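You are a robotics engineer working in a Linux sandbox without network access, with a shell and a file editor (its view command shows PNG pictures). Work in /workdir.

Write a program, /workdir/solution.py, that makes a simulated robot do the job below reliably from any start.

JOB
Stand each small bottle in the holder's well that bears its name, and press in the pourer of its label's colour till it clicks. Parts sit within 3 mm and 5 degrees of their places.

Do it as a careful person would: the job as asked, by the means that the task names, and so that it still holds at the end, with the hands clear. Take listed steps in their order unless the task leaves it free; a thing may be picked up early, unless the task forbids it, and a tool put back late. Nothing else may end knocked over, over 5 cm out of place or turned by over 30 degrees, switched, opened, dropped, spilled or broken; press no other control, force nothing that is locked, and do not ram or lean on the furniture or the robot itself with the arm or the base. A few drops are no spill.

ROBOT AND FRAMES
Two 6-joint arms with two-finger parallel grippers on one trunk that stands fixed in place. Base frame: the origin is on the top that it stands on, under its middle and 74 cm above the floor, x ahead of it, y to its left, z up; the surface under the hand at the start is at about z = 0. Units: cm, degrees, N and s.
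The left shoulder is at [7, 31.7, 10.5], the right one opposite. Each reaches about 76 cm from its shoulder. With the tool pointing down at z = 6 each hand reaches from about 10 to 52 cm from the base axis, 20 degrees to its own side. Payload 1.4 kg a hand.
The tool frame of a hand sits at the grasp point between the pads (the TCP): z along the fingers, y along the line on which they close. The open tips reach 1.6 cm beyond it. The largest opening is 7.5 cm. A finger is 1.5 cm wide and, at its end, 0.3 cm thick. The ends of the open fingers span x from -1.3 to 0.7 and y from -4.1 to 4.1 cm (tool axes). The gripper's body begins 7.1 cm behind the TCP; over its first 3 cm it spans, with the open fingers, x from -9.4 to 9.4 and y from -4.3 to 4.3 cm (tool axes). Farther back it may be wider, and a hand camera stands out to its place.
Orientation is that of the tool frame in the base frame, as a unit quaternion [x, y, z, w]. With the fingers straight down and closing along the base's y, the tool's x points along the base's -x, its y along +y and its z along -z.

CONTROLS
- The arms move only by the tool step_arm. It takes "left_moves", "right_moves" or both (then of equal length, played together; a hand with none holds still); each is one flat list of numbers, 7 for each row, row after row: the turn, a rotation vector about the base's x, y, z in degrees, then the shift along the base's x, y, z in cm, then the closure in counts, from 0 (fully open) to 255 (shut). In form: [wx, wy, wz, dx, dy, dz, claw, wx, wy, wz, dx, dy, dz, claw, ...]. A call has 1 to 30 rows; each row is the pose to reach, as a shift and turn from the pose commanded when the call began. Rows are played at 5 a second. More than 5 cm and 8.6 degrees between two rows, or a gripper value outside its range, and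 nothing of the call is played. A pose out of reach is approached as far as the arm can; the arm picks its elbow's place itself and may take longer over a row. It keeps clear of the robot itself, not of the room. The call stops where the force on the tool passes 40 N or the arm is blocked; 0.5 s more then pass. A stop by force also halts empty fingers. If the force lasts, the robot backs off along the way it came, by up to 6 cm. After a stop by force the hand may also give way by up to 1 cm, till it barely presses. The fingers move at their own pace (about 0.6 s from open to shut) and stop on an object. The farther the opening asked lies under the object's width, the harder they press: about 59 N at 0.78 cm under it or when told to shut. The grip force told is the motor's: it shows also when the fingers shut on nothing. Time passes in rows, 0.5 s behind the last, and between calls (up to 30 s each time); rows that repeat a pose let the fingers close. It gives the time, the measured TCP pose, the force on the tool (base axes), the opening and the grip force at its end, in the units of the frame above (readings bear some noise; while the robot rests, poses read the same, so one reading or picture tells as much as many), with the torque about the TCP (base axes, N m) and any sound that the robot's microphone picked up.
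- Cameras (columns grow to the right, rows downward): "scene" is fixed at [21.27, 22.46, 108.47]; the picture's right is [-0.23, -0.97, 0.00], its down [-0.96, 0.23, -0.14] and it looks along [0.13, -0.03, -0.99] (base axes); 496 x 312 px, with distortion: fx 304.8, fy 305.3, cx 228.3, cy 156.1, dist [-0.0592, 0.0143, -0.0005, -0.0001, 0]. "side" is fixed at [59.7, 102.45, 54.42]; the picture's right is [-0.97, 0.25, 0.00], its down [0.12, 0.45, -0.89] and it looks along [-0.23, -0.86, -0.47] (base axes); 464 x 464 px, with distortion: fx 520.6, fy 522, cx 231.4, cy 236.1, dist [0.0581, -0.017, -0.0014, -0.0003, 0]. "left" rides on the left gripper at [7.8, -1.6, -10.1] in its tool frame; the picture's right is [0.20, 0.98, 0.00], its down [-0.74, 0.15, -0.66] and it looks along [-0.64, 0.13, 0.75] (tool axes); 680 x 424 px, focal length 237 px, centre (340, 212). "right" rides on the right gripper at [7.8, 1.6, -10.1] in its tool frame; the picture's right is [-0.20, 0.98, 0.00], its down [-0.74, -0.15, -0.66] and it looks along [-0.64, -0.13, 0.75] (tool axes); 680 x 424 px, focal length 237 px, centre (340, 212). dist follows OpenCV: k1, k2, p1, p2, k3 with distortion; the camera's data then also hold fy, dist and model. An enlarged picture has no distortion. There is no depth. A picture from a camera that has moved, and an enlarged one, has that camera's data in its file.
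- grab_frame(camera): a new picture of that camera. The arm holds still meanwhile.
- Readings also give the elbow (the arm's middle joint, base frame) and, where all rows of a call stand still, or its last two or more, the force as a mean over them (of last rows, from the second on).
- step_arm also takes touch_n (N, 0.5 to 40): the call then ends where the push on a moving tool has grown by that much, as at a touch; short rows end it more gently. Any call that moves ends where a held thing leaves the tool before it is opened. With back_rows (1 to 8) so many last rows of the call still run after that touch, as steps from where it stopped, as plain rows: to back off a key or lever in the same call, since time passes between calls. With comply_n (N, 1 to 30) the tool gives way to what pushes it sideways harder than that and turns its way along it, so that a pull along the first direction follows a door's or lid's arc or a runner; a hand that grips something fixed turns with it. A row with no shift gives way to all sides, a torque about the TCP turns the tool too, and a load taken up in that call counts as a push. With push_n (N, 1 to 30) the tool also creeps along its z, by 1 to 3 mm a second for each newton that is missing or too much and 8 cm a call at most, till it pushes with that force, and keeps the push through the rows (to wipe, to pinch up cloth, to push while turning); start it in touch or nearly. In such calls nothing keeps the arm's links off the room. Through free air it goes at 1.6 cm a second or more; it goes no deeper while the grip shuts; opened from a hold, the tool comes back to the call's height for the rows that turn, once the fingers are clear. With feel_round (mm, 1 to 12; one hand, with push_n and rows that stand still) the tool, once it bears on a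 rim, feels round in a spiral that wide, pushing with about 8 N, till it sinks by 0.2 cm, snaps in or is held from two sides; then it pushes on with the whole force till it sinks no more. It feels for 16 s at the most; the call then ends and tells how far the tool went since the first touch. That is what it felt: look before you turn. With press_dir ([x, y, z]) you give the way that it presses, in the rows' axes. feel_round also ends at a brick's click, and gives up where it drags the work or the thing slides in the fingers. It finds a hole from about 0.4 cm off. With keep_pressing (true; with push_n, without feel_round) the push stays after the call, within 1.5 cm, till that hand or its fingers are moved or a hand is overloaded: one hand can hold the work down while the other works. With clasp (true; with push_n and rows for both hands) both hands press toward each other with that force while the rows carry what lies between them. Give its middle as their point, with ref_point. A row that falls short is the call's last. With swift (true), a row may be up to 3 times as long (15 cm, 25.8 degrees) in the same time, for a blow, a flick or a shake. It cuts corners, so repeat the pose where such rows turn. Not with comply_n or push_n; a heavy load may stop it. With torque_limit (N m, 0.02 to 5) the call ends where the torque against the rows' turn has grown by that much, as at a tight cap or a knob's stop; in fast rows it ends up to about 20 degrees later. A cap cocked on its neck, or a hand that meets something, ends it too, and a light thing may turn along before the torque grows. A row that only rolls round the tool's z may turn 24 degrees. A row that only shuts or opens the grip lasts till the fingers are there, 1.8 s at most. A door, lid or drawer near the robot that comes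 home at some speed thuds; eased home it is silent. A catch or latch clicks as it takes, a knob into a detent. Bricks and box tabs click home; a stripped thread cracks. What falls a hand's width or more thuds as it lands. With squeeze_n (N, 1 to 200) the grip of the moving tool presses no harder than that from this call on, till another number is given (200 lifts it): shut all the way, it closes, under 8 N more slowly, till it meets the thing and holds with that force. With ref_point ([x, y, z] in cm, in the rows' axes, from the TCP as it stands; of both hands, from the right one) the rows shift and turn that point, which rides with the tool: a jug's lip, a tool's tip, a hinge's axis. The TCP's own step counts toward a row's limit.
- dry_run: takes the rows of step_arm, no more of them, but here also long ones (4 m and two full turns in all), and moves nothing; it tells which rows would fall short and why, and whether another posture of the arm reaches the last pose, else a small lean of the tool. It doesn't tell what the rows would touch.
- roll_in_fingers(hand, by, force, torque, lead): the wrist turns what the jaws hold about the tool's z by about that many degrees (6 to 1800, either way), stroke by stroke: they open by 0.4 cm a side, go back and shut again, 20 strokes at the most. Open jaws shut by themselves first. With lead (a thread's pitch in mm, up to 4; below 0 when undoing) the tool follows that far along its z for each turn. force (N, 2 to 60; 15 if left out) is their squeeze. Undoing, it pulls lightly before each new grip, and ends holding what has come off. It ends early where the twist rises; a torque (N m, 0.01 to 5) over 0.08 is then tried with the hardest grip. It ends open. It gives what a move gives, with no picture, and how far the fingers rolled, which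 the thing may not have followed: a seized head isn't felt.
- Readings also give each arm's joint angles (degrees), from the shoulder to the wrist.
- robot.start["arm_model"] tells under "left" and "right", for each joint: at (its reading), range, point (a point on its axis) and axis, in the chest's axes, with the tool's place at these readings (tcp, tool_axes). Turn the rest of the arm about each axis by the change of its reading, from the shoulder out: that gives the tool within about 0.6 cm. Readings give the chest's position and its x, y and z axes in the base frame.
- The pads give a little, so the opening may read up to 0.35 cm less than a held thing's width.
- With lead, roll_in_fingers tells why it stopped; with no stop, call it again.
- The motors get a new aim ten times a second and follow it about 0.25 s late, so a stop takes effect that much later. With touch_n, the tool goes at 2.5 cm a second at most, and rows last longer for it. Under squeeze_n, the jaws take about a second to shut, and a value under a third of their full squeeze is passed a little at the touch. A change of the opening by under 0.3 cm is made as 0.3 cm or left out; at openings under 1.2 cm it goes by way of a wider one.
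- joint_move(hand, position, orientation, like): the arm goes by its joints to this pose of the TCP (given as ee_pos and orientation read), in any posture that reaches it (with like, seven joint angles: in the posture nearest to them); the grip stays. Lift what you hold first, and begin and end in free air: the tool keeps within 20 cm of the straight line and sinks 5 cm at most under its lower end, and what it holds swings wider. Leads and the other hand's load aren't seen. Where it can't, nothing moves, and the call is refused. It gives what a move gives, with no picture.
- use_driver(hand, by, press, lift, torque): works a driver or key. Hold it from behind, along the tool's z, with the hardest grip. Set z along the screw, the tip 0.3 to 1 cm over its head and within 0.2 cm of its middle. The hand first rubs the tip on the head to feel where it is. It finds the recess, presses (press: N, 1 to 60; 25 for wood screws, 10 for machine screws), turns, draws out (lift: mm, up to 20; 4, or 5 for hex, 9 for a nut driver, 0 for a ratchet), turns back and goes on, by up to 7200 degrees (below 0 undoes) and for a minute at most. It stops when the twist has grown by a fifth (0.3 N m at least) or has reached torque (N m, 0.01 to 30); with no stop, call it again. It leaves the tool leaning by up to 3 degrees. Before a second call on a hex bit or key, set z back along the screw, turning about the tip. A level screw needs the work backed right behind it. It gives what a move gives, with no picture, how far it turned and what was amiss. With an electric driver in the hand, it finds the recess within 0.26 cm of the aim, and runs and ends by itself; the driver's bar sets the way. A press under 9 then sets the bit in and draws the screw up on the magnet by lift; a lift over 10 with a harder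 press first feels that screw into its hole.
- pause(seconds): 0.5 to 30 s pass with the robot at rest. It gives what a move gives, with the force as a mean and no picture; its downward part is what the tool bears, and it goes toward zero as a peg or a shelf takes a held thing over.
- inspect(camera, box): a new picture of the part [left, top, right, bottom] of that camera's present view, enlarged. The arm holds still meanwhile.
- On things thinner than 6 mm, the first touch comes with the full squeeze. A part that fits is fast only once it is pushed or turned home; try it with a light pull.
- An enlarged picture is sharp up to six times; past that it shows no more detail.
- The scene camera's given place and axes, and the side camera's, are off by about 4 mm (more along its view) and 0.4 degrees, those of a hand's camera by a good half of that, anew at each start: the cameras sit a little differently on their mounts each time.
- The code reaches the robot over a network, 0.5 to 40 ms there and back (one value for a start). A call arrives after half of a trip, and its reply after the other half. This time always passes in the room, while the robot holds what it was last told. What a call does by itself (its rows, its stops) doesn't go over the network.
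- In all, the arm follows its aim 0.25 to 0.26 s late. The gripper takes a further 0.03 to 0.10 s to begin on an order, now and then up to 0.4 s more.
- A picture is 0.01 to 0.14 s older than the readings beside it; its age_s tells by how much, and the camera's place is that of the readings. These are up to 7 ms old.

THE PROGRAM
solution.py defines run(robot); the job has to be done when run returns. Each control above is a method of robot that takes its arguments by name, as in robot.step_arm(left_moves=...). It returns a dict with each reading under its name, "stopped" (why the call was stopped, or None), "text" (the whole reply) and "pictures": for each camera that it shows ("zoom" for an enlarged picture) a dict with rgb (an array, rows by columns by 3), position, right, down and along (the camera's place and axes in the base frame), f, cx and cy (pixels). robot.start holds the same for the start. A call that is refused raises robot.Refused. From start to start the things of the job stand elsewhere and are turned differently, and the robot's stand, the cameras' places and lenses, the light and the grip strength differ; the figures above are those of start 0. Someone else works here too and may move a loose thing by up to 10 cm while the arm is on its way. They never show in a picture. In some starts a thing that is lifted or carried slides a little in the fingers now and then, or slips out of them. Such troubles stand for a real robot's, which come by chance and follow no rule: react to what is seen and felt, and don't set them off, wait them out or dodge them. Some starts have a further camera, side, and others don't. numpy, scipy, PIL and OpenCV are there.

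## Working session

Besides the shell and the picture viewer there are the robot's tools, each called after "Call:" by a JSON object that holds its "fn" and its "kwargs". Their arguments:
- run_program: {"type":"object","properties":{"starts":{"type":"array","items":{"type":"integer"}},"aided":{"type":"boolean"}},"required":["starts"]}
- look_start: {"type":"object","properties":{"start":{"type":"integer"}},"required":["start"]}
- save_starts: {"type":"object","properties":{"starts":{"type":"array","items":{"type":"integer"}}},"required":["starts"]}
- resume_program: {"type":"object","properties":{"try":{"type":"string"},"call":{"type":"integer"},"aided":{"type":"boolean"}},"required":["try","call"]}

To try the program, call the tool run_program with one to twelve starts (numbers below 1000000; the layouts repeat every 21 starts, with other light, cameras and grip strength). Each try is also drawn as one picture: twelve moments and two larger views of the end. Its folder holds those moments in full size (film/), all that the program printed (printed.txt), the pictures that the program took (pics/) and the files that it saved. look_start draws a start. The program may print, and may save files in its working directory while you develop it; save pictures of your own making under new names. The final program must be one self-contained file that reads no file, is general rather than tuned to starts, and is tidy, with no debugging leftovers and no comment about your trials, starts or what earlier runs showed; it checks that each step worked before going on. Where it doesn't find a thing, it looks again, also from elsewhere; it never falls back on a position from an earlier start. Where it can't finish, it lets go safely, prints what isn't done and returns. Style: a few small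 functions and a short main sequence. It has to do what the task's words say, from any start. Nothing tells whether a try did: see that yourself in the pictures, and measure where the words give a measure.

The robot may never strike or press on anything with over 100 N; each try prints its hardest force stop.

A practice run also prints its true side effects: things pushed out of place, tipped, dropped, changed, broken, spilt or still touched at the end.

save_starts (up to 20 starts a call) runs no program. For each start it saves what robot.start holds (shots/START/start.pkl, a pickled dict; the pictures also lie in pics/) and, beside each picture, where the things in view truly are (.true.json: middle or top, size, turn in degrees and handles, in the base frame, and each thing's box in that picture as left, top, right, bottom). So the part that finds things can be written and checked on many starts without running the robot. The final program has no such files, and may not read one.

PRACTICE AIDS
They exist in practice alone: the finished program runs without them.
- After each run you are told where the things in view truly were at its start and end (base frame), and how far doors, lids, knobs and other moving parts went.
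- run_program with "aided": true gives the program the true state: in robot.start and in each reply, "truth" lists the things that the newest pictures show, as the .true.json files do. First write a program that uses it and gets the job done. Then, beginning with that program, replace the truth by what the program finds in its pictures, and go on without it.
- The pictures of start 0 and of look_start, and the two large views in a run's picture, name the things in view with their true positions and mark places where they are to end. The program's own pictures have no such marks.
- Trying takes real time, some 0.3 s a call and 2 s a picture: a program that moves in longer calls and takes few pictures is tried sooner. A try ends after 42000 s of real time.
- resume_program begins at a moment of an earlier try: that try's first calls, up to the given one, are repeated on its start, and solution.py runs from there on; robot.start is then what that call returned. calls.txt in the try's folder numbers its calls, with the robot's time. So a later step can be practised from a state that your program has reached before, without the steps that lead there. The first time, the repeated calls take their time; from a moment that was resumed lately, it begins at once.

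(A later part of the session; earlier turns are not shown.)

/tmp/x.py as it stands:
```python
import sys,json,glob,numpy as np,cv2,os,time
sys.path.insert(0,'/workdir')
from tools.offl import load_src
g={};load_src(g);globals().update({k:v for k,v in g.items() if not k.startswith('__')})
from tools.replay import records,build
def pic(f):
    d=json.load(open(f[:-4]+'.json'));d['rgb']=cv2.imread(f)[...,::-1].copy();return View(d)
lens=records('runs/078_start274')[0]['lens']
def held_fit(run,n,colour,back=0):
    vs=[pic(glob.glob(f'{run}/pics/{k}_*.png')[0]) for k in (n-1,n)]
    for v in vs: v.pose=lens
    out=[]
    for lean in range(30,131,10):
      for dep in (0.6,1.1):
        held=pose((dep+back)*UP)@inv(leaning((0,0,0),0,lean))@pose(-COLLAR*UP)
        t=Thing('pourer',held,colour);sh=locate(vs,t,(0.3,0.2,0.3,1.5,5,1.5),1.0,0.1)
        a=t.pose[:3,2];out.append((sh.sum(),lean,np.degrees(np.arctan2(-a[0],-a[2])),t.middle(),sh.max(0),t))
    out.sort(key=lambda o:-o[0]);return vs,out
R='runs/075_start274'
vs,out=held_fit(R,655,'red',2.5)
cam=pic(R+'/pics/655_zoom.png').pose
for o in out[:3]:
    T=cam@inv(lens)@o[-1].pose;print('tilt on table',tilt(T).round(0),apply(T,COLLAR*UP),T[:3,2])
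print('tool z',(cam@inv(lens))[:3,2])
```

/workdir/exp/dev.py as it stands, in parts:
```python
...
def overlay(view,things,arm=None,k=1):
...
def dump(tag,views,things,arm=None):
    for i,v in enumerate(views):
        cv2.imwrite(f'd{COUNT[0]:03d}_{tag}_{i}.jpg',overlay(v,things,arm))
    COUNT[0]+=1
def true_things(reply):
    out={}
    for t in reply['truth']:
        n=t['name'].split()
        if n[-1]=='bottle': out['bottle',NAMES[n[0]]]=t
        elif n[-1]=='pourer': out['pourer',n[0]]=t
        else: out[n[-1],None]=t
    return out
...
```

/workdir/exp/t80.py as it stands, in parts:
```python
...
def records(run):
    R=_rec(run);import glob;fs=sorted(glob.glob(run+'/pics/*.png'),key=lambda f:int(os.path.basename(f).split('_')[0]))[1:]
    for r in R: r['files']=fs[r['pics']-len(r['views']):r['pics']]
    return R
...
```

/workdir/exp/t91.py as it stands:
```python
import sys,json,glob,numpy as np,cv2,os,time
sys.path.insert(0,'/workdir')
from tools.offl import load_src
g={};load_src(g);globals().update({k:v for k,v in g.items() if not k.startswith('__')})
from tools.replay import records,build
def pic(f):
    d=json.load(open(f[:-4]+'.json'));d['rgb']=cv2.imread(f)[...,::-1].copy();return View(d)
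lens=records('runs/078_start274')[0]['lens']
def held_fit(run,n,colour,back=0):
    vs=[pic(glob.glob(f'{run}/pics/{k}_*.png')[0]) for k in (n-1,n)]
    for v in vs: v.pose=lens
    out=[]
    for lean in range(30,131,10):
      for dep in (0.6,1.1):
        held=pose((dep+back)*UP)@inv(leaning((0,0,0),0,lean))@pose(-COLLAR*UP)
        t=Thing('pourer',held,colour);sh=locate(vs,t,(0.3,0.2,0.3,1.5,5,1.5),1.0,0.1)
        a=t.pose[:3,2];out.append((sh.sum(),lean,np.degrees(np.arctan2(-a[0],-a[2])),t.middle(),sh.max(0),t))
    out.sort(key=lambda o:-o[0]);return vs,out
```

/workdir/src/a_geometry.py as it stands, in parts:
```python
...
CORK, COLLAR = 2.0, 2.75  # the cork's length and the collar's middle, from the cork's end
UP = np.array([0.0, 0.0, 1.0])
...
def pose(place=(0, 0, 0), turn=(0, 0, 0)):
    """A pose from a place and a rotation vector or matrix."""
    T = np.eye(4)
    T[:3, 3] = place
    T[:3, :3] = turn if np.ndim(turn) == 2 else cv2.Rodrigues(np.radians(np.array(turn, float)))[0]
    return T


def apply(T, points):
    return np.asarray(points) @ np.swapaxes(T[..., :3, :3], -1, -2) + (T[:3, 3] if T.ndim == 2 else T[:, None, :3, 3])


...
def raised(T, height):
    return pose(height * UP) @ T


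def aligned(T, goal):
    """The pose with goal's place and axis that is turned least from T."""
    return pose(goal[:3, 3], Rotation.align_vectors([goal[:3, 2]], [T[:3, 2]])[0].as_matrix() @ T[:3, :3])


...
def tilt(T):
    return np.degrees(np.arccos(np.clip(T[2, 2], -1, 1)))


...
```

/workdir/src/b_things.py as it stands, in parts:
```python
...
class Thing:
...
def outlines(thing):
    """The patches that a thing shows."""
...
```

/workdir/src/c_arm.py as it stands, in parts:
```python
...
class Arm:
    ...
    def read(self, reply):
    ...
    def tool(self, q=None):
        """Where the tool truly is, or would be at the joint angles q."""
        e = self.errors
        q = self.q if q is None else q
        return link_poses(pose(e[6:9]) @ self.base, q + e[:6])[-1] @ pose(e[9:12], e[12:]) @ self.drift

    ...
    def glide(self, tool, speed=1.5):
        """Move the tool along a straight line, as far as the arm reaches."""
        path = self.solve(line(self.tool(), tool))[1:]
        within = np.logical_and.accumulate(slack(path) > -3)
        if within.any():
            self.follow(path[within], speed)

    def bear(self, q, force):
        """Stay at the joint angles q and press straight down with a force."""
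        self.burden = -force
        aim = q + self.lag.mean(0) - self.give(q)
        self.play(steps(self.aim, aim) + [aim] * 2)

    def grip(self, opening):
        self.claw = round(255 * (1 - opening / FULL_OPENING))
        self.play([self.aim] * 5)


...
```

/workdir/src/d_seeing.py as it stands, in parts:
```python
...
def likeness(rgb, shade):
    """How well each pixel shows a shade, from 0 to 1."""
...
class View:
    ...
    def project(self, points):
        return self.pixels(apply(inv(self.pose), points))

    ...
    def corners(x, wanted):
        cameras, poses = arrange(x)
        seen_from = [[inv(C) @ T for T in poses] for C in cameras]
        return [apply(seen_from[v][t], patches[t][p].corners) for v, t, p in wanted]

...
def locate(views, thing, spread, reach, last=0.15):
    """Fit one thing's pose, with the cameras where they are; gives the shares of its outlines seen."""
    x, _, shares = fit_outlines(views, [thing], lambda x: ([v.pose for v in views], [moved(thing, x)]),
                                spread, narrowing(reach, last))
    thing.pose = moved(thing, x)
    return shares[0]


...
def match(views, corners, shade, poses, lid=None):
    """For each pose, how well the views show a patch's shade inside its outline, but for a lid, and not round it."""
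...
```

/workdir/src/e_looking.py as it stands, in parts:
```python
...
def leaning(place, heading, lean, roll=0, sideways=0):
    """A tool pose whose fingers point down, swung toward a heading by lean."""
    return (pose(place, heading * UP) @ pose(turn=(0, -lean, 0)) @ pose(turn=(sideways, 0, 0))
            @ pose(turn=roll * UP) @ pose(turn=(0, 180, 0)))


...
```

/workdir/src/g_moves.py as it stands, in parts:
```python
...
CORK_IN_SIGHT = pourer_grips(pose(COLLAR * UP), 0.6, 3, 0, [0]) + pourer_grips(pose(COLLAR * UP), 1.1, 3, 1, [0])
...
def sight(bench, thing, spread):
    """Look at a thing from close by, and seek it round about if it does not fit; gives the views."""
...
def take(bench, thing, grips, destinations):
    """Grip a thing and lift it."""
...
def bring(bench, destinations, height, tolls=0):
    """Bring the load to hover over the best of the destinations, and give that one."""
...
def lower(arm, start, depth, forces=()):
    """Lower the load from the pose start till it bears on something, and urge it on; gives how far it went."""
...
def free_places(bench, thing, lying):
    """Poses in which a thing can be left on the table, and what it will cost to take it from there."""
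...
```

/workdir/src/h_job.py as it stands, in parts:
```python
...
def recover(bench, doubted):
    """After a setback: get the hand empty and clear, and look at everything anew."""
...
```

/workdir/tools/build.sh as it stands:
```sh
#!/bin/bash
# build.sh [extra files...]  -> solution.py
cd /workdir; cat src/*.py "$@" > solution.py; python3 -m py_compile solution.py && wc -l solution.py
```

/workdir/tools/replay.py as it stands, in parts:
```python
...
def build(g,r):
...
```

View /workdir/v/m.jpg

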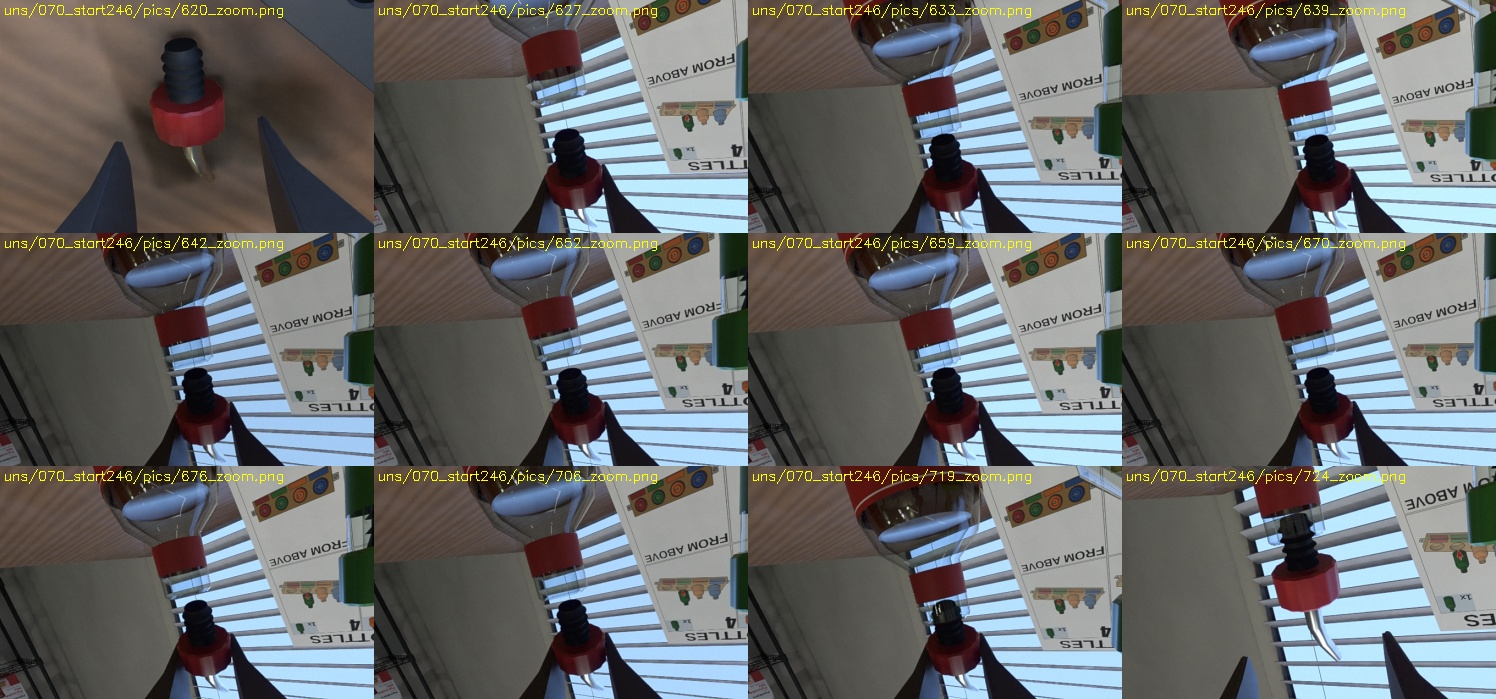

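```bash
cd /workdir; cat > exp/t92.py <<'E'
exec(open('exp/t91.py').read())
def cover(view,colour,poses):
    rgb=np.float32(view.rgb)/255
    collar,cork=(p.corners for p in outlines(Thing('pourer',pose(),colour)))
    L=likeness(rgb,colour)-0.5;K=likeness(rgb,'dark')-0.5;out=[]
    for T in poses:
        m=np.zeros(L.shape,np.uint8)
        for v,c in ((1,collar),(2,cork*[1.1,1.1,1])): cv2.fillConvexPoly(m,cv2.convexHull(np.int32(view.project(apply(T,c))+.5)),v)
        s=(norm(apply(T,COLLAR*UP)-view.pose[:3,3])/view.f[0])**2
        out.append((L[m==1].sum()*s,K[m==2].sum()*s))
    return np.array(out)
SW=np.arange(-36,37,6)
def swings(vs,tool,held,colour):
    mid=pose(apply(held,COLLAR*UP));ts=[];shs=[]
    for s in SW:
        t=Thing('pourer',tool@mid@pose(turn=(0,s,0))@inv(mid)@held,colour)
        shs.append(locate(vs,t,(0.15,0.15,0.15,0.3,0.3,0.3),0.5,0.1));ts.append(t.pose)
    ts=np.array(ts);collar,cork=(p.corners[::3] for p in outlines(Thing('pourer',pose(),colour)))
    return ts,np.array(shs),cover(vs[-1],colour,ts),match(vs,collar,colour,ts,cork),match(vs,cork,'dark',ts)
E
cat exp/t92.py - > /tmp/x.py <<'E'
for R,n in (('runs/075_start274',664),('runs/075_start274',726),('runs/070_start246',627),('runs/070_start246',706),('runs/075_start274',586)):
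    vs=[pic(glob.glob(f'{R}/pics/{k}_*.png')[0]) for k in (n-1,n)]
    for v in vs: v.pose=lens
    held=pose(0.6*UP)@inv(leaning((0,0,0),0,70))@pose(-COLLAR*UP)
    t=time.time();ts,sh,cv,m1,m2=swings(vs,pose(),held,'green' if n==586 else 'red')
    print(R,n,f'{time.time()-t:.1f}s');print('  sw   ',SW*1.);print('  share',sh.sum((1,2)));print('  coll ',cv[:,0]);print('  cork ',cv[:,1]);print('  m1   ',m1);print('  m2   ',m2)
E
python3 - < /tmp/x.py
```

```text
runs/075_start274 664 0.4s
  sw    [-36. -30. -24. -18. -12.  -6.   0.   6.  12.  18.  24.  30.  36.]
  share [1.18 1.4  1.34 1.65 1.69 1.41 1.59 1.3  1.43 1.67 1.7  1.65 1.42]
  coll  [1.57 1.54 1.33 1.19 1.09 1.11 1.48 1.4  1.44 1.47 1.48 1.39 1.34]
  cork  [1.42 1.4  1.37 1.35 1.4  1.41 1.39 1.43 1.4  1.42 1.39 1.39 1.3 ]
  m1    [1.14 0.94 0.92 1.   0.99 0.92 1.04 0.84 0.87 0.87 0.88 0.9  0.89]
  m2    [1.81 1.56 1.46 1.51 1.82 1.72 1.36 1.39 1.49 1.46 1.26 1.07 1.03]
runs/075_start274 726 0.4s
  sw    [-36. -30. -24. -18. -12.  -6.   0.   6.  12.  18.  24.  30.  36.]
  share [1.11 1.18 1.25 1.46 1.56 1.48 1.67 1.59 1.81 1.94 2.01 1.99 1.6 ]
  coll  [1.32 1.52 1.38 1.22 1.17 1.37 1.62 1.67 1.69 1.73 1.67 1.56 1.54]
  cork  [1.37 1.5  1.34 1.37 1.42 1.53 1.6  1.64 1.68 1.69 1.69 1.71 1.55]
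  m1    [0.79 0.72 1.09 0.73 0.93 0.97 1.25 1.04 1.   1.07 0.86 0.81 0.84]
  m2    [1.51 1.6  1.6  1.52 1.8  1.8  1.55 1.57 1.64 1.55 1.72 1.54 1.23]
runs/070_start246 627 0.4s
  sw    [-36. -30. -24. -18. -12.  -6.   0.   6.  12.  18.  24.  30.  36.]
  share [1.27 1.16 1.18 1.36 1.34 1.37 1.5  1.59 1.75 1.71 1.7  1.68 1.37]
  coll  [0.85 0.7  0.54 0.44 0.48 0.62 0.74 0.78 0.71 0.72 0.6  0.57 0.45]
  cork  [1.43 1.33 1.22 1.23 1.43 1.44 1.41 1.4  1.47 1.54 1.59 1.55 1.49]
  m1    [0.6  0.61 0.94 0.86 0.78 0.6  0.7  0.7  0.67 0.68 0.63 0.55 0.5 ]
  m2    [1.77 1.38 1.45 1.53 1.66 1.66 1.25 1.15 1.25 1.52 1.59 1.51 1.65]
runs/070_start246 706 0.4s
  sw    [-36. -30. -24. -18. -12.  -6.   0.   6.  12.  18.  24.  30.  36.]
  share [1.33 1.25 1.12 1.36 1.36 1.3  1.36 1.53 1.61 1.44 1.72 1.75 1.61]
  coll  [0.65 0.62 0.57 0.45 0.3  0.45 0.72 0.72 0.66 0.61 0.44 0.5  0.46]
  cork  [1.26 1.22 1.26 1.26 1.28 1.31 1.54 1.57 1.64 1.7  1.71 1.7  1.66]
  m1    [0.73 0.64 0.93 0.73 0.74 0.75 0.79 0.76 0.71 0.6  0.55 0.47 0.47]
  m2    [0.94 1.15 1.27 1.3  1.48 1.29 1.47 1.46 1.55 1.49 1.56 1.65 1.59]
runs/075_start274 586 0.4s
  sw    [-36. -30. -24. -18. -12.  -6.   0.   6.  12.  18.  24.  30.  36.]
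  share [1.5  1.46 1.89 2.21 2.31 2.57 2.57 1.79 1.61 1.48 1.68 1.69 1.77]
  coll  [ 0.24  0.36  0.52  0.55  0.54  0.44  0.46  0.3   0.05 -0.06  0.07  0.01  0.04]
  cork  [1.36 1.37 1.34 1.33 1.33 1.34 1.42 1.47 1.46 1.44 1.47 1.41 1.4 ]
  m1    [0.33 0.34 0.7  0.65 0.94 0.56 0.4  0.46 0.38 0.45 0.44 0.48 0.51]
  m2    [1.01 0.94 0.83 0.76 0.95 1.02 1.01 1.04 0.93 0.98 1.   1.   1.03]
```

```bash
cd /workdir; cat exp/t92.py - > /tmp/x.py <<'E'
rows=[]
for R,n,c in (('runs/075_start274',664,'red'),('runs/075_start274',726,'red'),('runs/070_start246',627,'red'),('runs/075_start274',586,'green')):
    vs=[pic(glob.glob(f'{R}/pics/{k}_*.png')[0]) for k in (n-1,n)]
    for v in vs: v.pose=lens
    held=pose(0.6*UP)@inv(leaning((0,0,0),0,70))@pose(-COLLAR*UP)
    ts,sh,cv,m1,m2=swings(vs,pose(),held,c);v=vs[1]
    u,w=v.project(apply(held,2.2*UP)).astype(int);crop=lambda im,k=1:im[max(k*(w-95),0):,k*(u-80):k*(u+80)][:k*190]
    rgb=np.float32(v.rgb)/255
    ims=[crop(overlay(v,[Thing('pourer',ts[i],c)],k=2),2) for i in (6,10)]+[cv2.resize(crop(cv2.cvtColor(np.uint8(255*likeness(rgb,s)),cv2.COLOR_GRAY2BGR)),None,fx=2,fy=2) for s in (c,'dark')]
    rows.append(np.hstack([cv2.copyMakeBorder(i,0,380-i.shape[0],0,0,0) for i in ims]))
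cv2.imwrite('v/m.jpg',np.vstack(rows))
E
python3 - < /tmp/x.py
```

```text
(no output)
```

View /workdir/v/m.jpg

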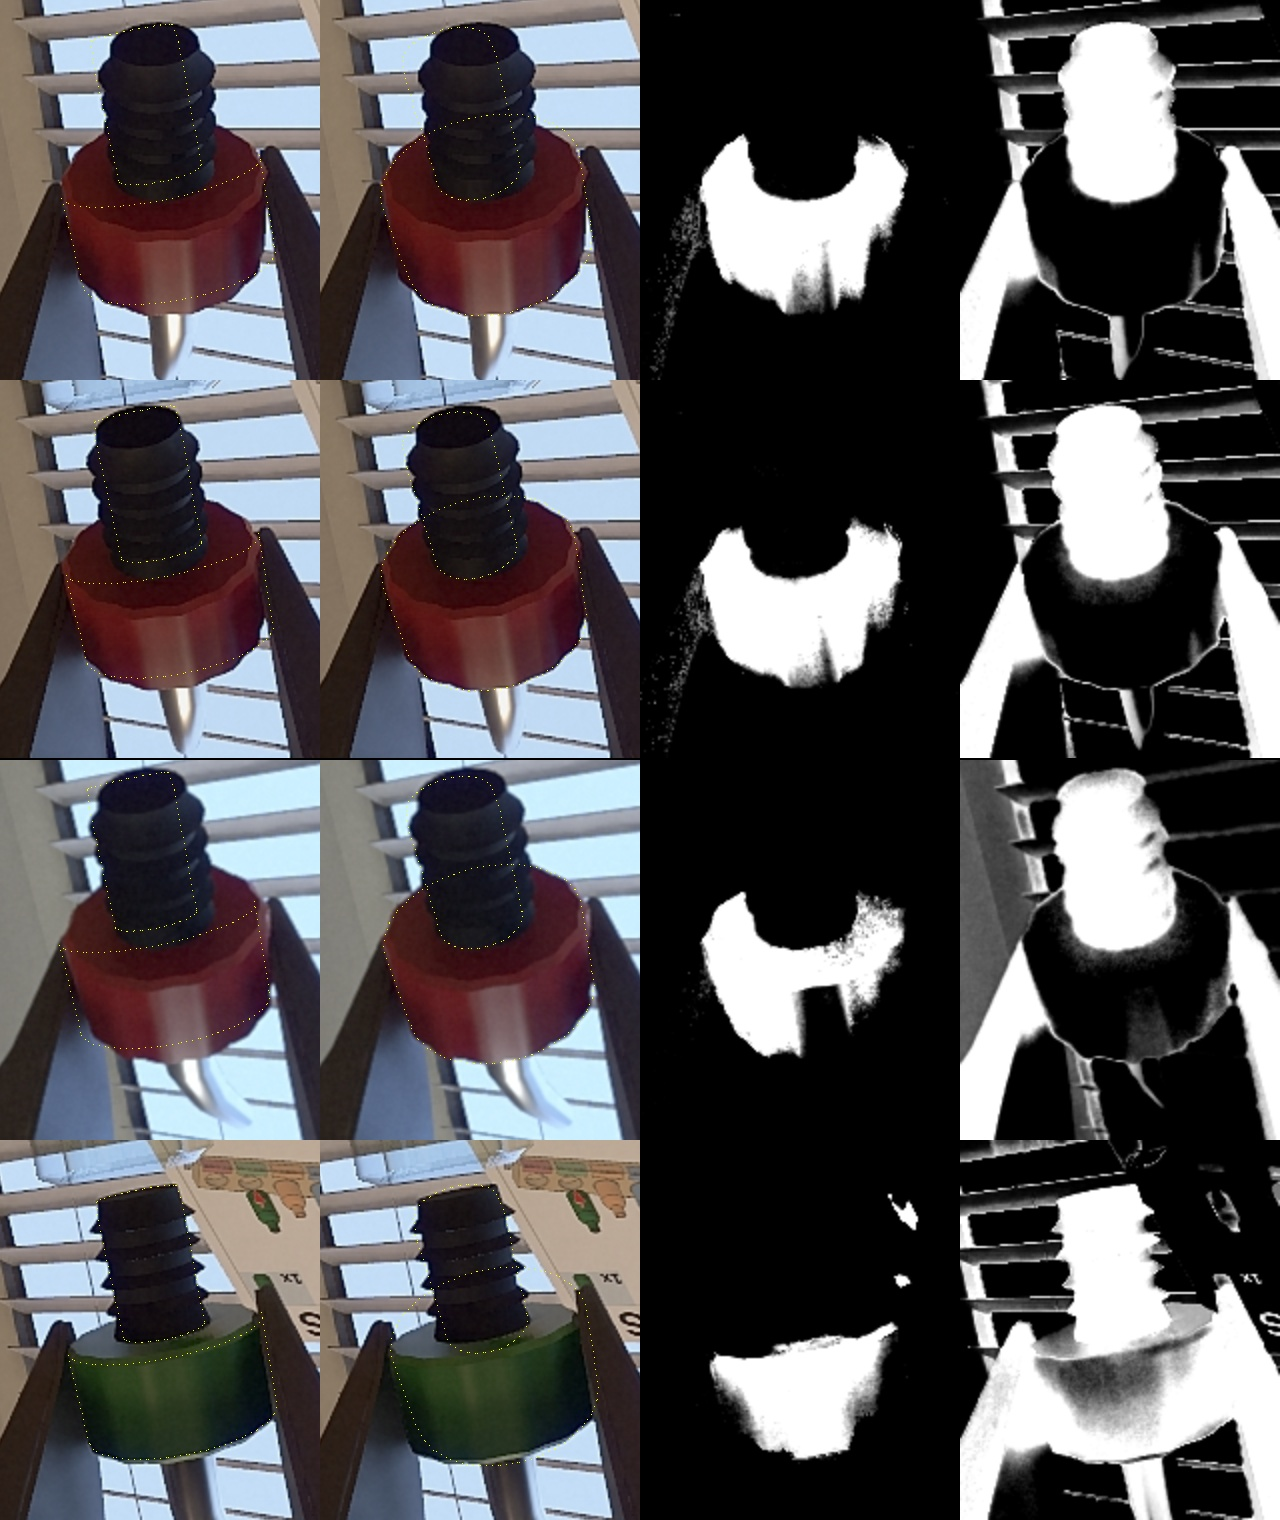

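```bash
cd /workdir; cat exp/t92.py - > exp/t93.py <<'E'
import pickle
def areas(view,colour,poses):
    rgb=np.float32(view.rgb)/255
    collar,cork=(p.corners for p in outlines(Thing('pourer',pose(),colour)))
    L=likeness(rgb,colour);out=[]
    for T in poses:
        m=np.zeros(L.shape,np.uint8)
        for v,c in ((1,collar),(2,cork*[1.1,1.1,1])): cv2.fillConvexPoly(m,cv2.convexHull(np.int32(view.project(apply(T,c))+.5)),v)
        s=(norm(apply(T,COLLAR*UP)-view.pose[:3,3])/view.f[0])**2
        out.append((L[m==1].sum()*s,(m==1).sum()*s))
    return np.array(out)
if __name__=='__main__':
  res=[];t0=time.time()
  for R,n in (('runs/075_start274',664),('runs/075_start274',670),('runs/075_start274',726),('runs/070_start246',627),('runs/070_start246',633),('runs/070_start246',706)):
    vs=[pic(glob.glob(f'{R}/pics/{k}_*.png')[0]) for k in (n-1,n)]
    for v in vs: v.pose=lens
    held=pose(0.6*UP)@inv(leaning((0,0,0),0,70))@pose(-COLLAR*UP)
    ts,sh,cv,m1,m2=swings(vs,pose(),held,'red');res.append(dict(run=R,id=n,colour='red',sh=sh,ar=areas(vs[1],'red',ts),m1=m1,m2=m2,bad=True,lean=70))
  for run in sorted(glob.glob('runs/0[4-7]*/looks.pkl'))[::-1]:
    run=os.path.dirname(run)
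    if run[5:8] in('076','077','078') or not os.path.exists(run+'/pics'): continue
    try: rs=records(run)
    except Exception as e: print(run,e);continue
    last=None
    for r in rs:
        if r['by']!='watch': last=None;continue
        ld=[t for t in r['things'] if t[4] and t[0]=='pourer']
        if not ld or len(r['files'])<2 or not any(t[0]=='bottle' for t in r['things']): continue
        if last: continue
        last=1
        arm,vs,sp=build(g,r)
        for v in vs: v.pose=arm.tool()@arm.lens
        ts,sh,cv,m1,m2=swings(vs,arm.tool(),arm.load.pose,arm.load.colour);a=arm.load.pose[:3,2]
        res.append(dict(run=run,id=r['id'],colour=arm.load.colour,sh=sh,ar=areas(vs[1],arm.load.colour,ts),m1=m1,m2=m2,bad=False,lean=np.degrees(np.arctan2(-a[0],-a[2]))))
    if time.time()-t0>520: break
  pickle.dump(res,open('exp/swing.pkl','wb'));print(len(res),run)
E
python3 - < exp/t93.py; grep -h "== survey" runs/0[4-7]*/log.txt | tr '|' '\n' | grep pourer | awk '{print $NF}' | sort -n | uniq -c | tr '\n' ';'
```

```text
276 runs/040_start101
     80 0;     20 1;      1 6;      9 66;      3 67;     11 68;     19 89;    514 90;      4 91;
```

```bash
cd /workdir; cat > /tmp/x.py <<'E'
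import pickle,numpy as np
from collections import Counter
np.set_printoptions(precision=2,suppress=True,linewidth=190)
res=pickle.load(open('exp/swing.pkl','rb'));SW=np.arange(-36,37,6)
print(Counter((r['colour'],int(round(r['lean']/10)*10)) for r in res))
for name,f in dict(sh=lambda r:r['sh'].sum((1,2)),a2=lambda r:r['ar']@[1,-.2],a1=lambda r:r['ar']@[1,-.1],
    both=lambda r:r['sh'].sum((1,2))+r['ar']@[1,-.15],both2=lambda r:r['sh'].sum((1,2))+2*r['ar']@[1,-.1]).items():
    best=np.array([SW[f(r).argmax()] for r in res]);gain=np.array([f(r).max()-f(r)[5:8].max() for r in res]);bad=np.array([r['bad'] for r in res])
    print(name,'bad',best[bad],gain[bad]);print('   ',sorted(Counter(best[~bad].tolist()).items()));o=np.argsort(-gain*~bad)[:12];print('   ',*[f"{res[i]['run'][5:8]}/{res[i]['run'][14:]}#{res[i]['id']}{res[i]['colour'][0]}{res[i]['lean']:.0f}:{best[i]},{gain[i]:.2f}" for i in o])
E
python3 - < /tmp/x.py; grep -H "== survey" runs/0[4-7]*/log.txt | tr '|' '\n' | grep -E "survey|pourer.* 6[67] *$" | grep -B1 pourer | grep -v '^--' | cut -c1-60
```

```text
Counter({('green', 70): 49, ('blue', 70): 47, ('orange', 70): 46, ('red', 70): 45, ('red', 80): 25, ('orange', 80): 13, ('green', 80): 13, ('blue', 80): 12, ('orange', 60): 9, ('blue', 60): 6, ('green', 60): 4, ('red', 60): 3, ('green', 30): 3, ('green', 50): 1})
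sh bad [24  0 24 12 24 30] [0.11 0.   0.34 0.16 0.31 0.21]
    [(-30, 1), (-18, 11), (-12, 37), (-6, 102), (0, 107), (6, 8), (12, 3), (24, 1)]
    044/148#73o69:24,0.44 050/183#97r80:-18,0.42 042/126#113g50:12,0.35 042/124#97r80:-18,0.30 060/207#72b70:12,0.27 050/178#84g80:-18,0.21 046/162#80g80:-18,0.21 046/165#99r70:-12,0.20 059/187#136g70:-18,0.19 042/123#79b70:-12,0.19 044/126#68b69:12,0.18 067/232#237o70:-12,0.17
a2 bad [24 18 18 18 18 12] [0.15 0.11 0.15 0.04 0.14 0.  ]
    [(-30, 17), (-24, 15), (-18, 24), (-12, 4), (-6, 1), (0, 87), (6, 103), (12, 14), (24, 2), (30, 2), (36, 1)]
    060/205#93g30:30,0.69 043/142#77g30:30,0.66 050/184#89g30:24,0.44 044/148#73o69:36,0.26 059/187#145r80:-30,0.25 050/186#121r78:-30,0.23 042/124#97r80:-30,0.23 042/134#103r79:-30,0.22 044/157#113r80:-24,0.21 043/136#93r80:-24,0.21 060/203#96r80:-24,0.19 060/207#103r80:-30,0.18
a1 bad [24 18 18 18 18 12] [0.19 0.15 0.17 0.07 0.17 0.02]
    [(-36, 1), (-30, 4), (-24, 10), (-18, 10), (-12, 3), (-6, 2), (0, 74), (6, 135), (12, 25), (18, 1), (24, 1), (30, 4)]
    060/205#93g30:30,0.63 043/142#77g30:30,0.60 050/184#89g30:24,0.36 044/148#73o69:30,0.31 042/126#113g50:30,0.24 044/148#64b61:12,0.13 059/187#145r80:-30,0.13 050/186#121r78:-30,0.12 042/129#94b69:12,0.11 042/124#97r80:-30,0.11 043/136#93r80:-24,0.10 044/157#113r80:-24,0.09
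both bad [24  0 24 18 24 30] [0.29 0.   0.54 0.17 0.37 0.12]
    [(-30, 1), (-18, 10), (-12, 15), (-6, 51), (0, 172), (6, 14), (12, 3), (24, 1), (30, 3)]
    044/148#73o69:30,0.72 043/142#77g30:30,0.53 050/183#97r80:-18,0.52 042/124#97r80:-18,0.37 042/126#113g50:12,0.35 060/207#72b70:12,0.32 059/187#126o70:-18,0.30 059/187#136g70:-18,0.29 059/187#145r80:-30,0.27 067/232#237o70:-12,0.22 060/205#93g30:30,0.22 044/126#68b69:12,0.22
both2 bad [24 18 24 18 18 12] [0.52 0.15 0.7  0.25 0.52 0.12]
    [(-30, 1), (-18, 10), (-12, 11), (-6, 32), (0, 187), (6, 21), (12, 3), (18, 1), (24, 1), (30, 3)]
    043/142#77g30:30,1.10 044/148#73o69:30,1.06 060/205#93g30:30,0.81 050/183#97r80:-18,0.57 050/184#89g30:24,0.43 042/126#113g50:18,0.42 042/124#97r80:-18,0.39 059/187#126o70:-18,0.38 060/207#72b70:12,0.37 059/187#145r80:-30,0.34 059/187#136g70:-18,0.32 044/126#68b69:12,0.27
runs/042_start127/log.txt:== survey 69s 
 orange pourer [33.1 -0.8  1.6] 66 
runs/043_start147/log.txt:== survey 85s 
 orange pourer [57.2 45.   1.6] 66 
runs/044_start126/log.txt:== survey 78s 
 orange pourer [56.4 44.6  1.6] 66 
runs/044_start148/log.txt:== survey 76s 
 orange pourer [34.3  0.4  1.6] 66 
runs/044_start152/log.txt:== survey 92s 
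 blue pourer [ 45.  -11.3   1.6] 67 
runs/049_start162/log.txt:== survey 32s 
 orange pourer [14.4  0.6  1.7] 67 
runs/050_start183/log.txt:== survey 82s 
 blue pourer [ 57.5 -22.8   1.6] 66 
runs/054_start187/log.txt:== survey 35s 
 blue pourer [ 51.2 -53.    1.7] 66 
runs/060_start202/log.txt:== survey 29s 
 red pourer [ 45.5 -34.5   1.6] 66
runs/060_start205/log.txt:== survey 53s 
 red pourer [ 39.2 -15.6   2.7] 67
runs/069_start232/log.txt:== survey 39s 
 orange pourer [ 22.1 -10.1   1.7] 66 
runs/069_start236/log.txt:== survey 61s 
 blue pourer [ 45.7 -10.6   1.6] 66 
```

```bash
cd /workdir; cat exp/t92.py - > /tmp/x.py <<'E'
ims=[]
for run,i,s in (('044_start148',73,24),('043_start142',77,30),('060_start205',93,30),('050_start183',97,-18),('042_start126',113,12),('060_start207',72,12),('059_start187',126,-18),('042_start124',97,-18)):
    r=[r for r in records('runs/'+run) if r['id']==i and r['by']=='watch'][0]
    arm,vs,sp=build(g,r)
    for v in vs: v.pose=arm.tool()@arm.lens
    c=arm.load.colour;ts=swings(vs,arm.tool(),arm.load.pose,c)[0];v=vs[1]
    u,w=v.project(apply(arm.held(),2.2*UP)).astype(int);crop=lambda im,k=1:im[max(k*(w-95),0):,k*(u-80):k*(u+80)][:k*190]
    ims+=[cv2.copyMakeBorder(x,0,380-x.shape[0],0,0,0) for x in (crop(overlay(v,[Thing('pourer',ts[k],c)],k=2),2) for k in (6,6+s//6))]
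cv2.imwrite('v/m.jpg',np.vstack([np.hstack(ims[k:k+4]) for k in range(0,16,4)]))
E
python3 - < /tmp/x.py; grep -E "look d0(6[6-9]|7[0-9]|8[0-2])|>> |<< |!!" runs/044_start148/log.txt | awk '/insert orange/{f=1} f{print} /insert green/{if(f)exit}' | cut -c1-210 | head -50
```

```text
>> insert orange pourer
>> take orange pourer
>> reach_for orange pourer
 look d071 hand [-0.01 -0.17 -0.13 -0.32 -0.18 -0.12] | h 1.9  | bb [0.88 0.53]  | po [0.62 0.45] [ 0.5  -0.2   0.01 -0.29  0.04 14.11]
 look d072 hand [-0.06 -0.04 -0.12 -0.16  0.22 -0.01] | h 0.8  | bb [0.93 0.94]  | po [0.51 0.41] [ 0.17  0.01  0.   -0.04 -0.    0.14]
<< reach_for 11.8s (3, 1.0)
<< take 14.9s 
>> bring
<< bring 3.4s 
>> feed orange bottle
>> line_up orange bottle
 look d073 hand [-0.14  0.08 -0.01 -0.01 -0.02  0.03] | h 0.2  | po [0.39 0.33] [ 0.15 -0.04 -0.01  0.07 -0.09 -0.19] | bo [0.   0.76] [ 0.03 -0.01  0.    0.04  0.08  0.  ]
 look d074 hand [ 0.07  0.03 -0.03  0.35  0.19  0.15] | h 1.1  | po [0.41 0.33] [ 0.07 -0.02 -0.02  0.03  0.07 -0.09] | bo [0.33 0.83] [-0.02  0.07 -0.01  0.   -0.    0.  ]
<< line_up 5.5s 
>> lower
<< lower 10.6s 0.7026434751020716
>> line_up orange bottle
 look d075 hand [ 0.02 -0.06 -0.01  0.1   0.07  0.01] | h 0.8  | po [0.41 0.32] [ 0.03 -0.01 -0.04  0.01  0.13 -0.02] | bo [0.   0.86] [-0.01  0.03 -0.   -0.01  0.    0.  ]
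 look d076 hand [ 0.01  0.05  0.02  0.02 -0.05  0.05] | h 0.7  | po [0.44 0.32] [ 0.01 -0.   -0.04 -0.    0.1   0.01] | bo [0.17 0.85] [ 0.    0.   -0.    0.05  0.02  0.  ]
 look d077 hand [ 0.01 -0.05  0.01 -0.05  0.01 -0.07] | h 0.6  | po [0.44 0.32] [ 0.02  0.   -0.02 -0.    0.07  0.01] | bo [0.08 0.82] [-0.01 -0.   -0.    0.04 -0.01  0.  ]
<< line_up 20.4s 
>> lower
<< lower 13.3s 0.7787715109309303
>> line_up orange bottle
 look d078 hand [ 0.03 -0.04 -0.04  0.07  0.07 -0.09] | h 0.4  | po [0.45 0.45] [ 0.1  -0.01 -0.03  0.01  0.26 -0.02] | bo [0.   0.86] [-0.02 -0.   -0.    0.01 -0.02 -0.  ]
 look d079 hand [ 0.    0.03  0.05  0.03 -0.1   0.08] | h 1.1  | po [0.42 0.45] [ 0.02  0.   -0.06  0.    0.26  0.01] | bo [0.25 0.85] [ 0.01  0.02  0.    0.05  0.04 -0.  ]
 look d080 hand [ 0.   -0.   -0.01  0.02  0.02 -0.  ] | h 0.9  | po [0.45 0.46] [ 0.02  0.01 -0.06 -0.    0.24  0.01] | bo [0.1  0.86] [-0.01  0.01 -0.    0.05  0.02  0.  ]
<< line_up 15.8s 
>> lower
<< lower 10.6s 0.5927708810122052
>> line_up orange bottle
 look d081 hand [-0.01  0.05 -0.04  0.08  0.03  0.03] | h 0.8  | po [0.46 0.45] [ 0.02  0.   -0.05  0.    0.21 -0.  ] | bo [0.08 0.89] [ 0.   -0.   -0.    0.02  0.    0.  ]
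 look d082 hand [-0.01  0.01  0.06 -0.03 -0.04 -0.04] | h 0.3  | po [0.46 0.45] [ 0.01  0.   -0.04 -0.01  0.17  0.03] | bo [0.  0.9] [ 0.   -0.01 -0.    0.01  0.01  0.  ]
<< line_up 6.7s 
>> lower
<< lower 10.2s 1.2523337881441243
>> line_up orange bottle
<< line_up 7.7s 
>> lower
<< lower 8.0s 0.6213412455095941
!! feed the orange pourer did not go in
!! insert the orange pourer did not go in
>> back_out
>> set_aside orange pourer
>> bring
<< bring 5.4s 
>> lower
<< lower 3.3s -0.11567893846576993
>> let_go
<< let_go 6.1s 
```

View /workdir/v/m.jpg

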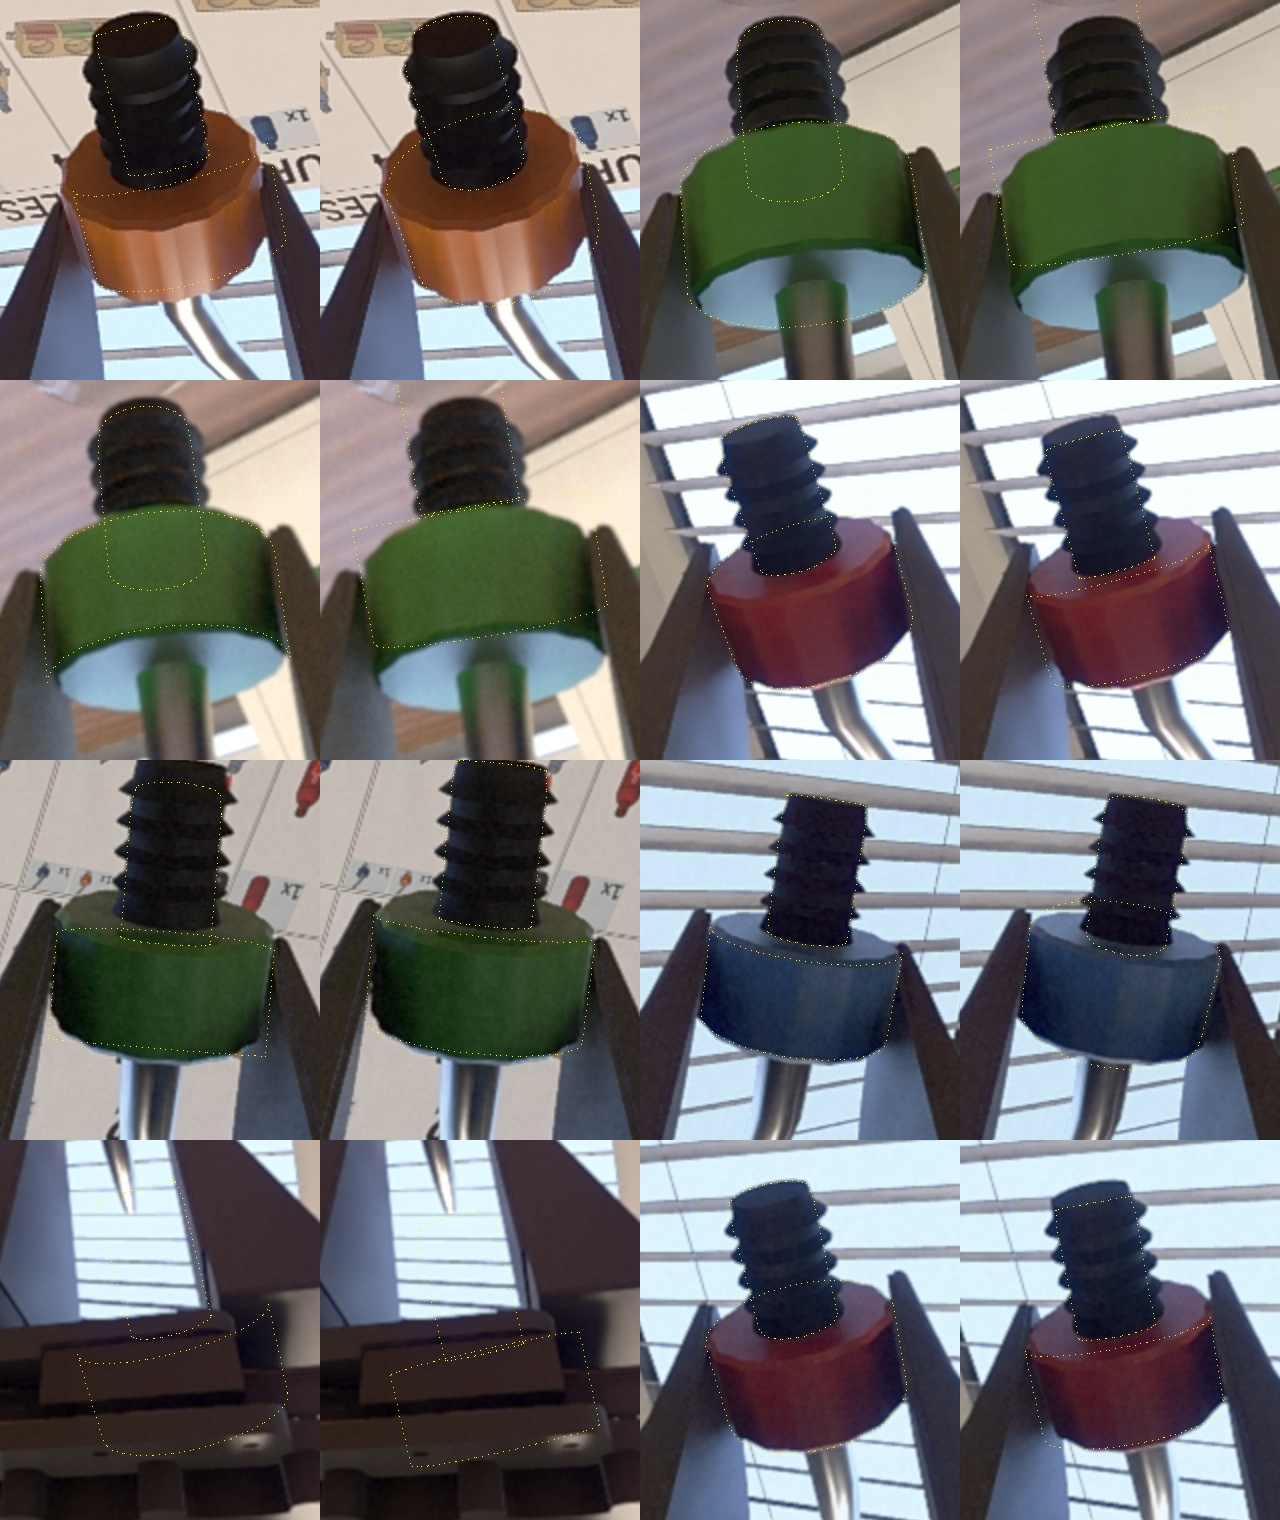

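```bash
cd /workdir; for f in $(ls -d runs/*/solution.py); do echo "$(echo $f | cut -c6-8) $(grep -A1 '^RESTS' $f | tr '\n' ' ' | sed 's/#[^(]*(/(/' | cut -c1-170)"; done | uniq -f1; cat runs/078_start274/printed.txt; head -c 600 exp/state.py | cut -c1-200; cat tools/embed.py; ls runs/069_start236/*.pkl runs/069_start237/*.pkl; grep -n "saved" runs/069_start237/log.txt
```

```text
040 RESTS = (  (1.5, 90), (1.7, 118), (1.65, 66), (2.65, 68), (3.65, 0), (4.6, 90), (13.6, 0), (15, 0)) 
057 
059 RESTS = (  (1.5, 90), (1.7, 118), (1.65, 66), (2.65, 68), (3.65, 0), (4.6, 90), (13.6, 0), (15, 0)) 
import base64,zlib
RESUME=19
STATE=zlib.decompress(base64.b64decode(b'eJzNWHt0FNUZ381mNzEJCDGGWIQzPpAQk+1uNq+NJDMawghrI1FbbE2Is5O7mdXJzjo7C0kQjWKMyNhUM3JUFIoIRxSoxypFPDoD6IGq1VZR4NQKIiZBoglaKBI59M69M5vXEqDHPzp/zOPe7/t+v/s97tx7WxO
import sys,base64,zlib,pickle,re
d=pickle.load(open(sys.argv[1],'rb'));d['rest']['overview']['rgb']=d['rest']['overview']['rgb'][:2,:2]
open('exp/state.py','w').write('import base64,zlib\nRESUME=%s\nSTATE=zlib.decompress(base64.b64decode(%r))\n'%(re.findall(r'state(\d+)',sys.argv[1])[0],base64.b64encode(zlib.compress(pickle.dumps(d)))))
runs/069_start236/looks.pkl
runs/069_start236/state113.pkl
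runs/069_start236/state165.pkl
runs/069_start236/state207.pkl
runs/069_start236/state252.pkl
runs/069_start236/state292.pkl
runs/069_start236/state343.pkl
runs/069_start236/state371.pkl
runs/069_start236/state42.pkl
runs/069_start236/state422.pkl
runs/069_start236/state445.pkl
runs/069_start236/state492.pkl
runs/069_start236/state520.pkl
runs/069_start236/state567.pkl
runs/069_start236/state85.pkl
runs/069_start237/looks.pkl
runs/069_start237/state100.pkl
runs/069_start237/state142.pkl
runs/069_start237/state185.pkl
runs/069_start237/state243.pkl
runs/069_start237/state291.pkl
runs/069_start237/state339.pkl
runs/069_start237/state39.pkl
runs/069_start237/state392.pkl
runs/069_start237/state420.pkl
runs/069_start237/state474.pkl
runs/069_start237/state498.pkl
runs/069_start237/state54.pkl
runs/069_start237/state557.pkl
runs/069_start237/state581.pkl
runs/069_start237/state629.pkl
runs/069_start237/state94.pkl
41:saved 39 set_aside
56:saved 54 set_aside
103:saved 94 set_aside
110:saved 100 stand
160:saved 142 set_aside
203:saved 185 stand
254:saved 243 stand
305:saved 291 stand
355:saved 339 insert
408:saved 392 press
432:saved 420 insert
490:saved 474 press
512:saved 498 insert
569:saved 557 press
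593:saved 581 insert
645:saved 629 press
```

```bash
cd /workdir; sed -n 355,362p runs/069_start237/log.txt | cut -c1-160; python3 tools/embed.py runs/069_start237/state339.pkl; cat > exp/rests.py <<'E'

def resumed(b):
    arm=b.arm;p=b.loose['pourer','blue']
    def truth(tag):
        b.robot.grab_frame(camera=arm.hand);t=true_things({'truth':b.robot.truth}).get(('pourer','blue'))
        print(tag,t and {k:v for k,v in t.items() if k not in('box','name','size')},'believed',tilt(p.pose).round(),flush=True);return t
    truth('start')
    spot=None
    for lean,h,drop in ((66,1.65,0),(66,1.65,0),(118,1.7,0),(66,1.65,0),(50,1.9,1.5),(118,1.7,0),(125,2.2,1.5),(70,1.7,3),(110,1.7,3),(60,1.8,3)):
        try:
            if spot is None:
                places,costs=free_places(b,p,True);take(b,p,CORK_IN_SIGHT,places);spot=bring(b,places,3,costs)
            else: take(b,p,CORK_IN_SIGHT,None)
            a=spot[:3,2];yaw=np.degrees(np.arctan2(a[1],a[0]));mid=apply(spot,COLLAR*UP)
            rest=lambda lean,h,mid=mid,yaw=yaw:pose((*mid[:2],h),yaw*UP)@pose(turn=(0,lean,0))@pose(-COLLAR*UP)
            place=rest(lean,h+drop);arm.glide(aligned(arm.held(),raised(place,2))@inv(p.pose),1)
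            start=aligned(arm.held(),raised(place,1));arm.glide(start@inv(p.pose),1);lower(arm,start,0.9)
            truth(f'held {lean} {drop}')
            arm.bear(arm.q,0);p.pose,arm.load,p.votes=aligned(arm.held(),rest(lean,h)),None,0
            arm.grip(6);arm.glide(arm.tool()@pose(-6*UP));b.robot.pause(seconds=3)
            t=truth('  left')
            if t: 
                tl=t['tilt'];p.pose=aligned(p.pose,rest(tl,1.5 if abs(tl-90)<5 else 1.67))
            sight(b,p,0.7);truth('  seen')
        except Setback as e:
            print('setback',e);recover(b,p);p=b.loose['pourer','blue']
E
cat exp/rests.py >> exp/state.py; tools/build.sh exp/dev.py exp/trace.py exp/state.py
```

```text
saved 339 insert
>> take blue pourer
>> reach_for blue pourer
342 t=462.7 n5 held [ 45.58 -24.54  14.64] aim-q [ 0.3  -1.27 -0.91  0.79 -0.8  -0.71] F [-0.01 -0.22 -1.27] op 5.19 
343 t=466.3 n15 held [ 28.42 -43.83   7.77] aim-q [-0.54  0.85  0.56  0.4   0.72 -0.78] F [ 0.  -0.3 -0.5] op 5.19 
 look d061 hand [ 0.07 -0.02 -0.09 -0.07 -0.05 -0.  ] | h 0.0  | pb [0.66 0.99] [-0.57  0.16  0.01  0.1   0.05 -0.28]
348 t=468.3 n5 held [ 28.34 -43.8    7.62] aim-q [-0.49  0.83  0.53  0.39  0.55 -0.79] F [-0.07  0.43  0.61] op 5.19 
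349 t=470.2 n7 held [ 27.8  -43.62   4.56] aim-q [-0.37 -0.84  0.3  -0.45 -0.39 -0.61] F [ 1.2 -1.3 -0.2] op 5.19 
1724 solution.py
```

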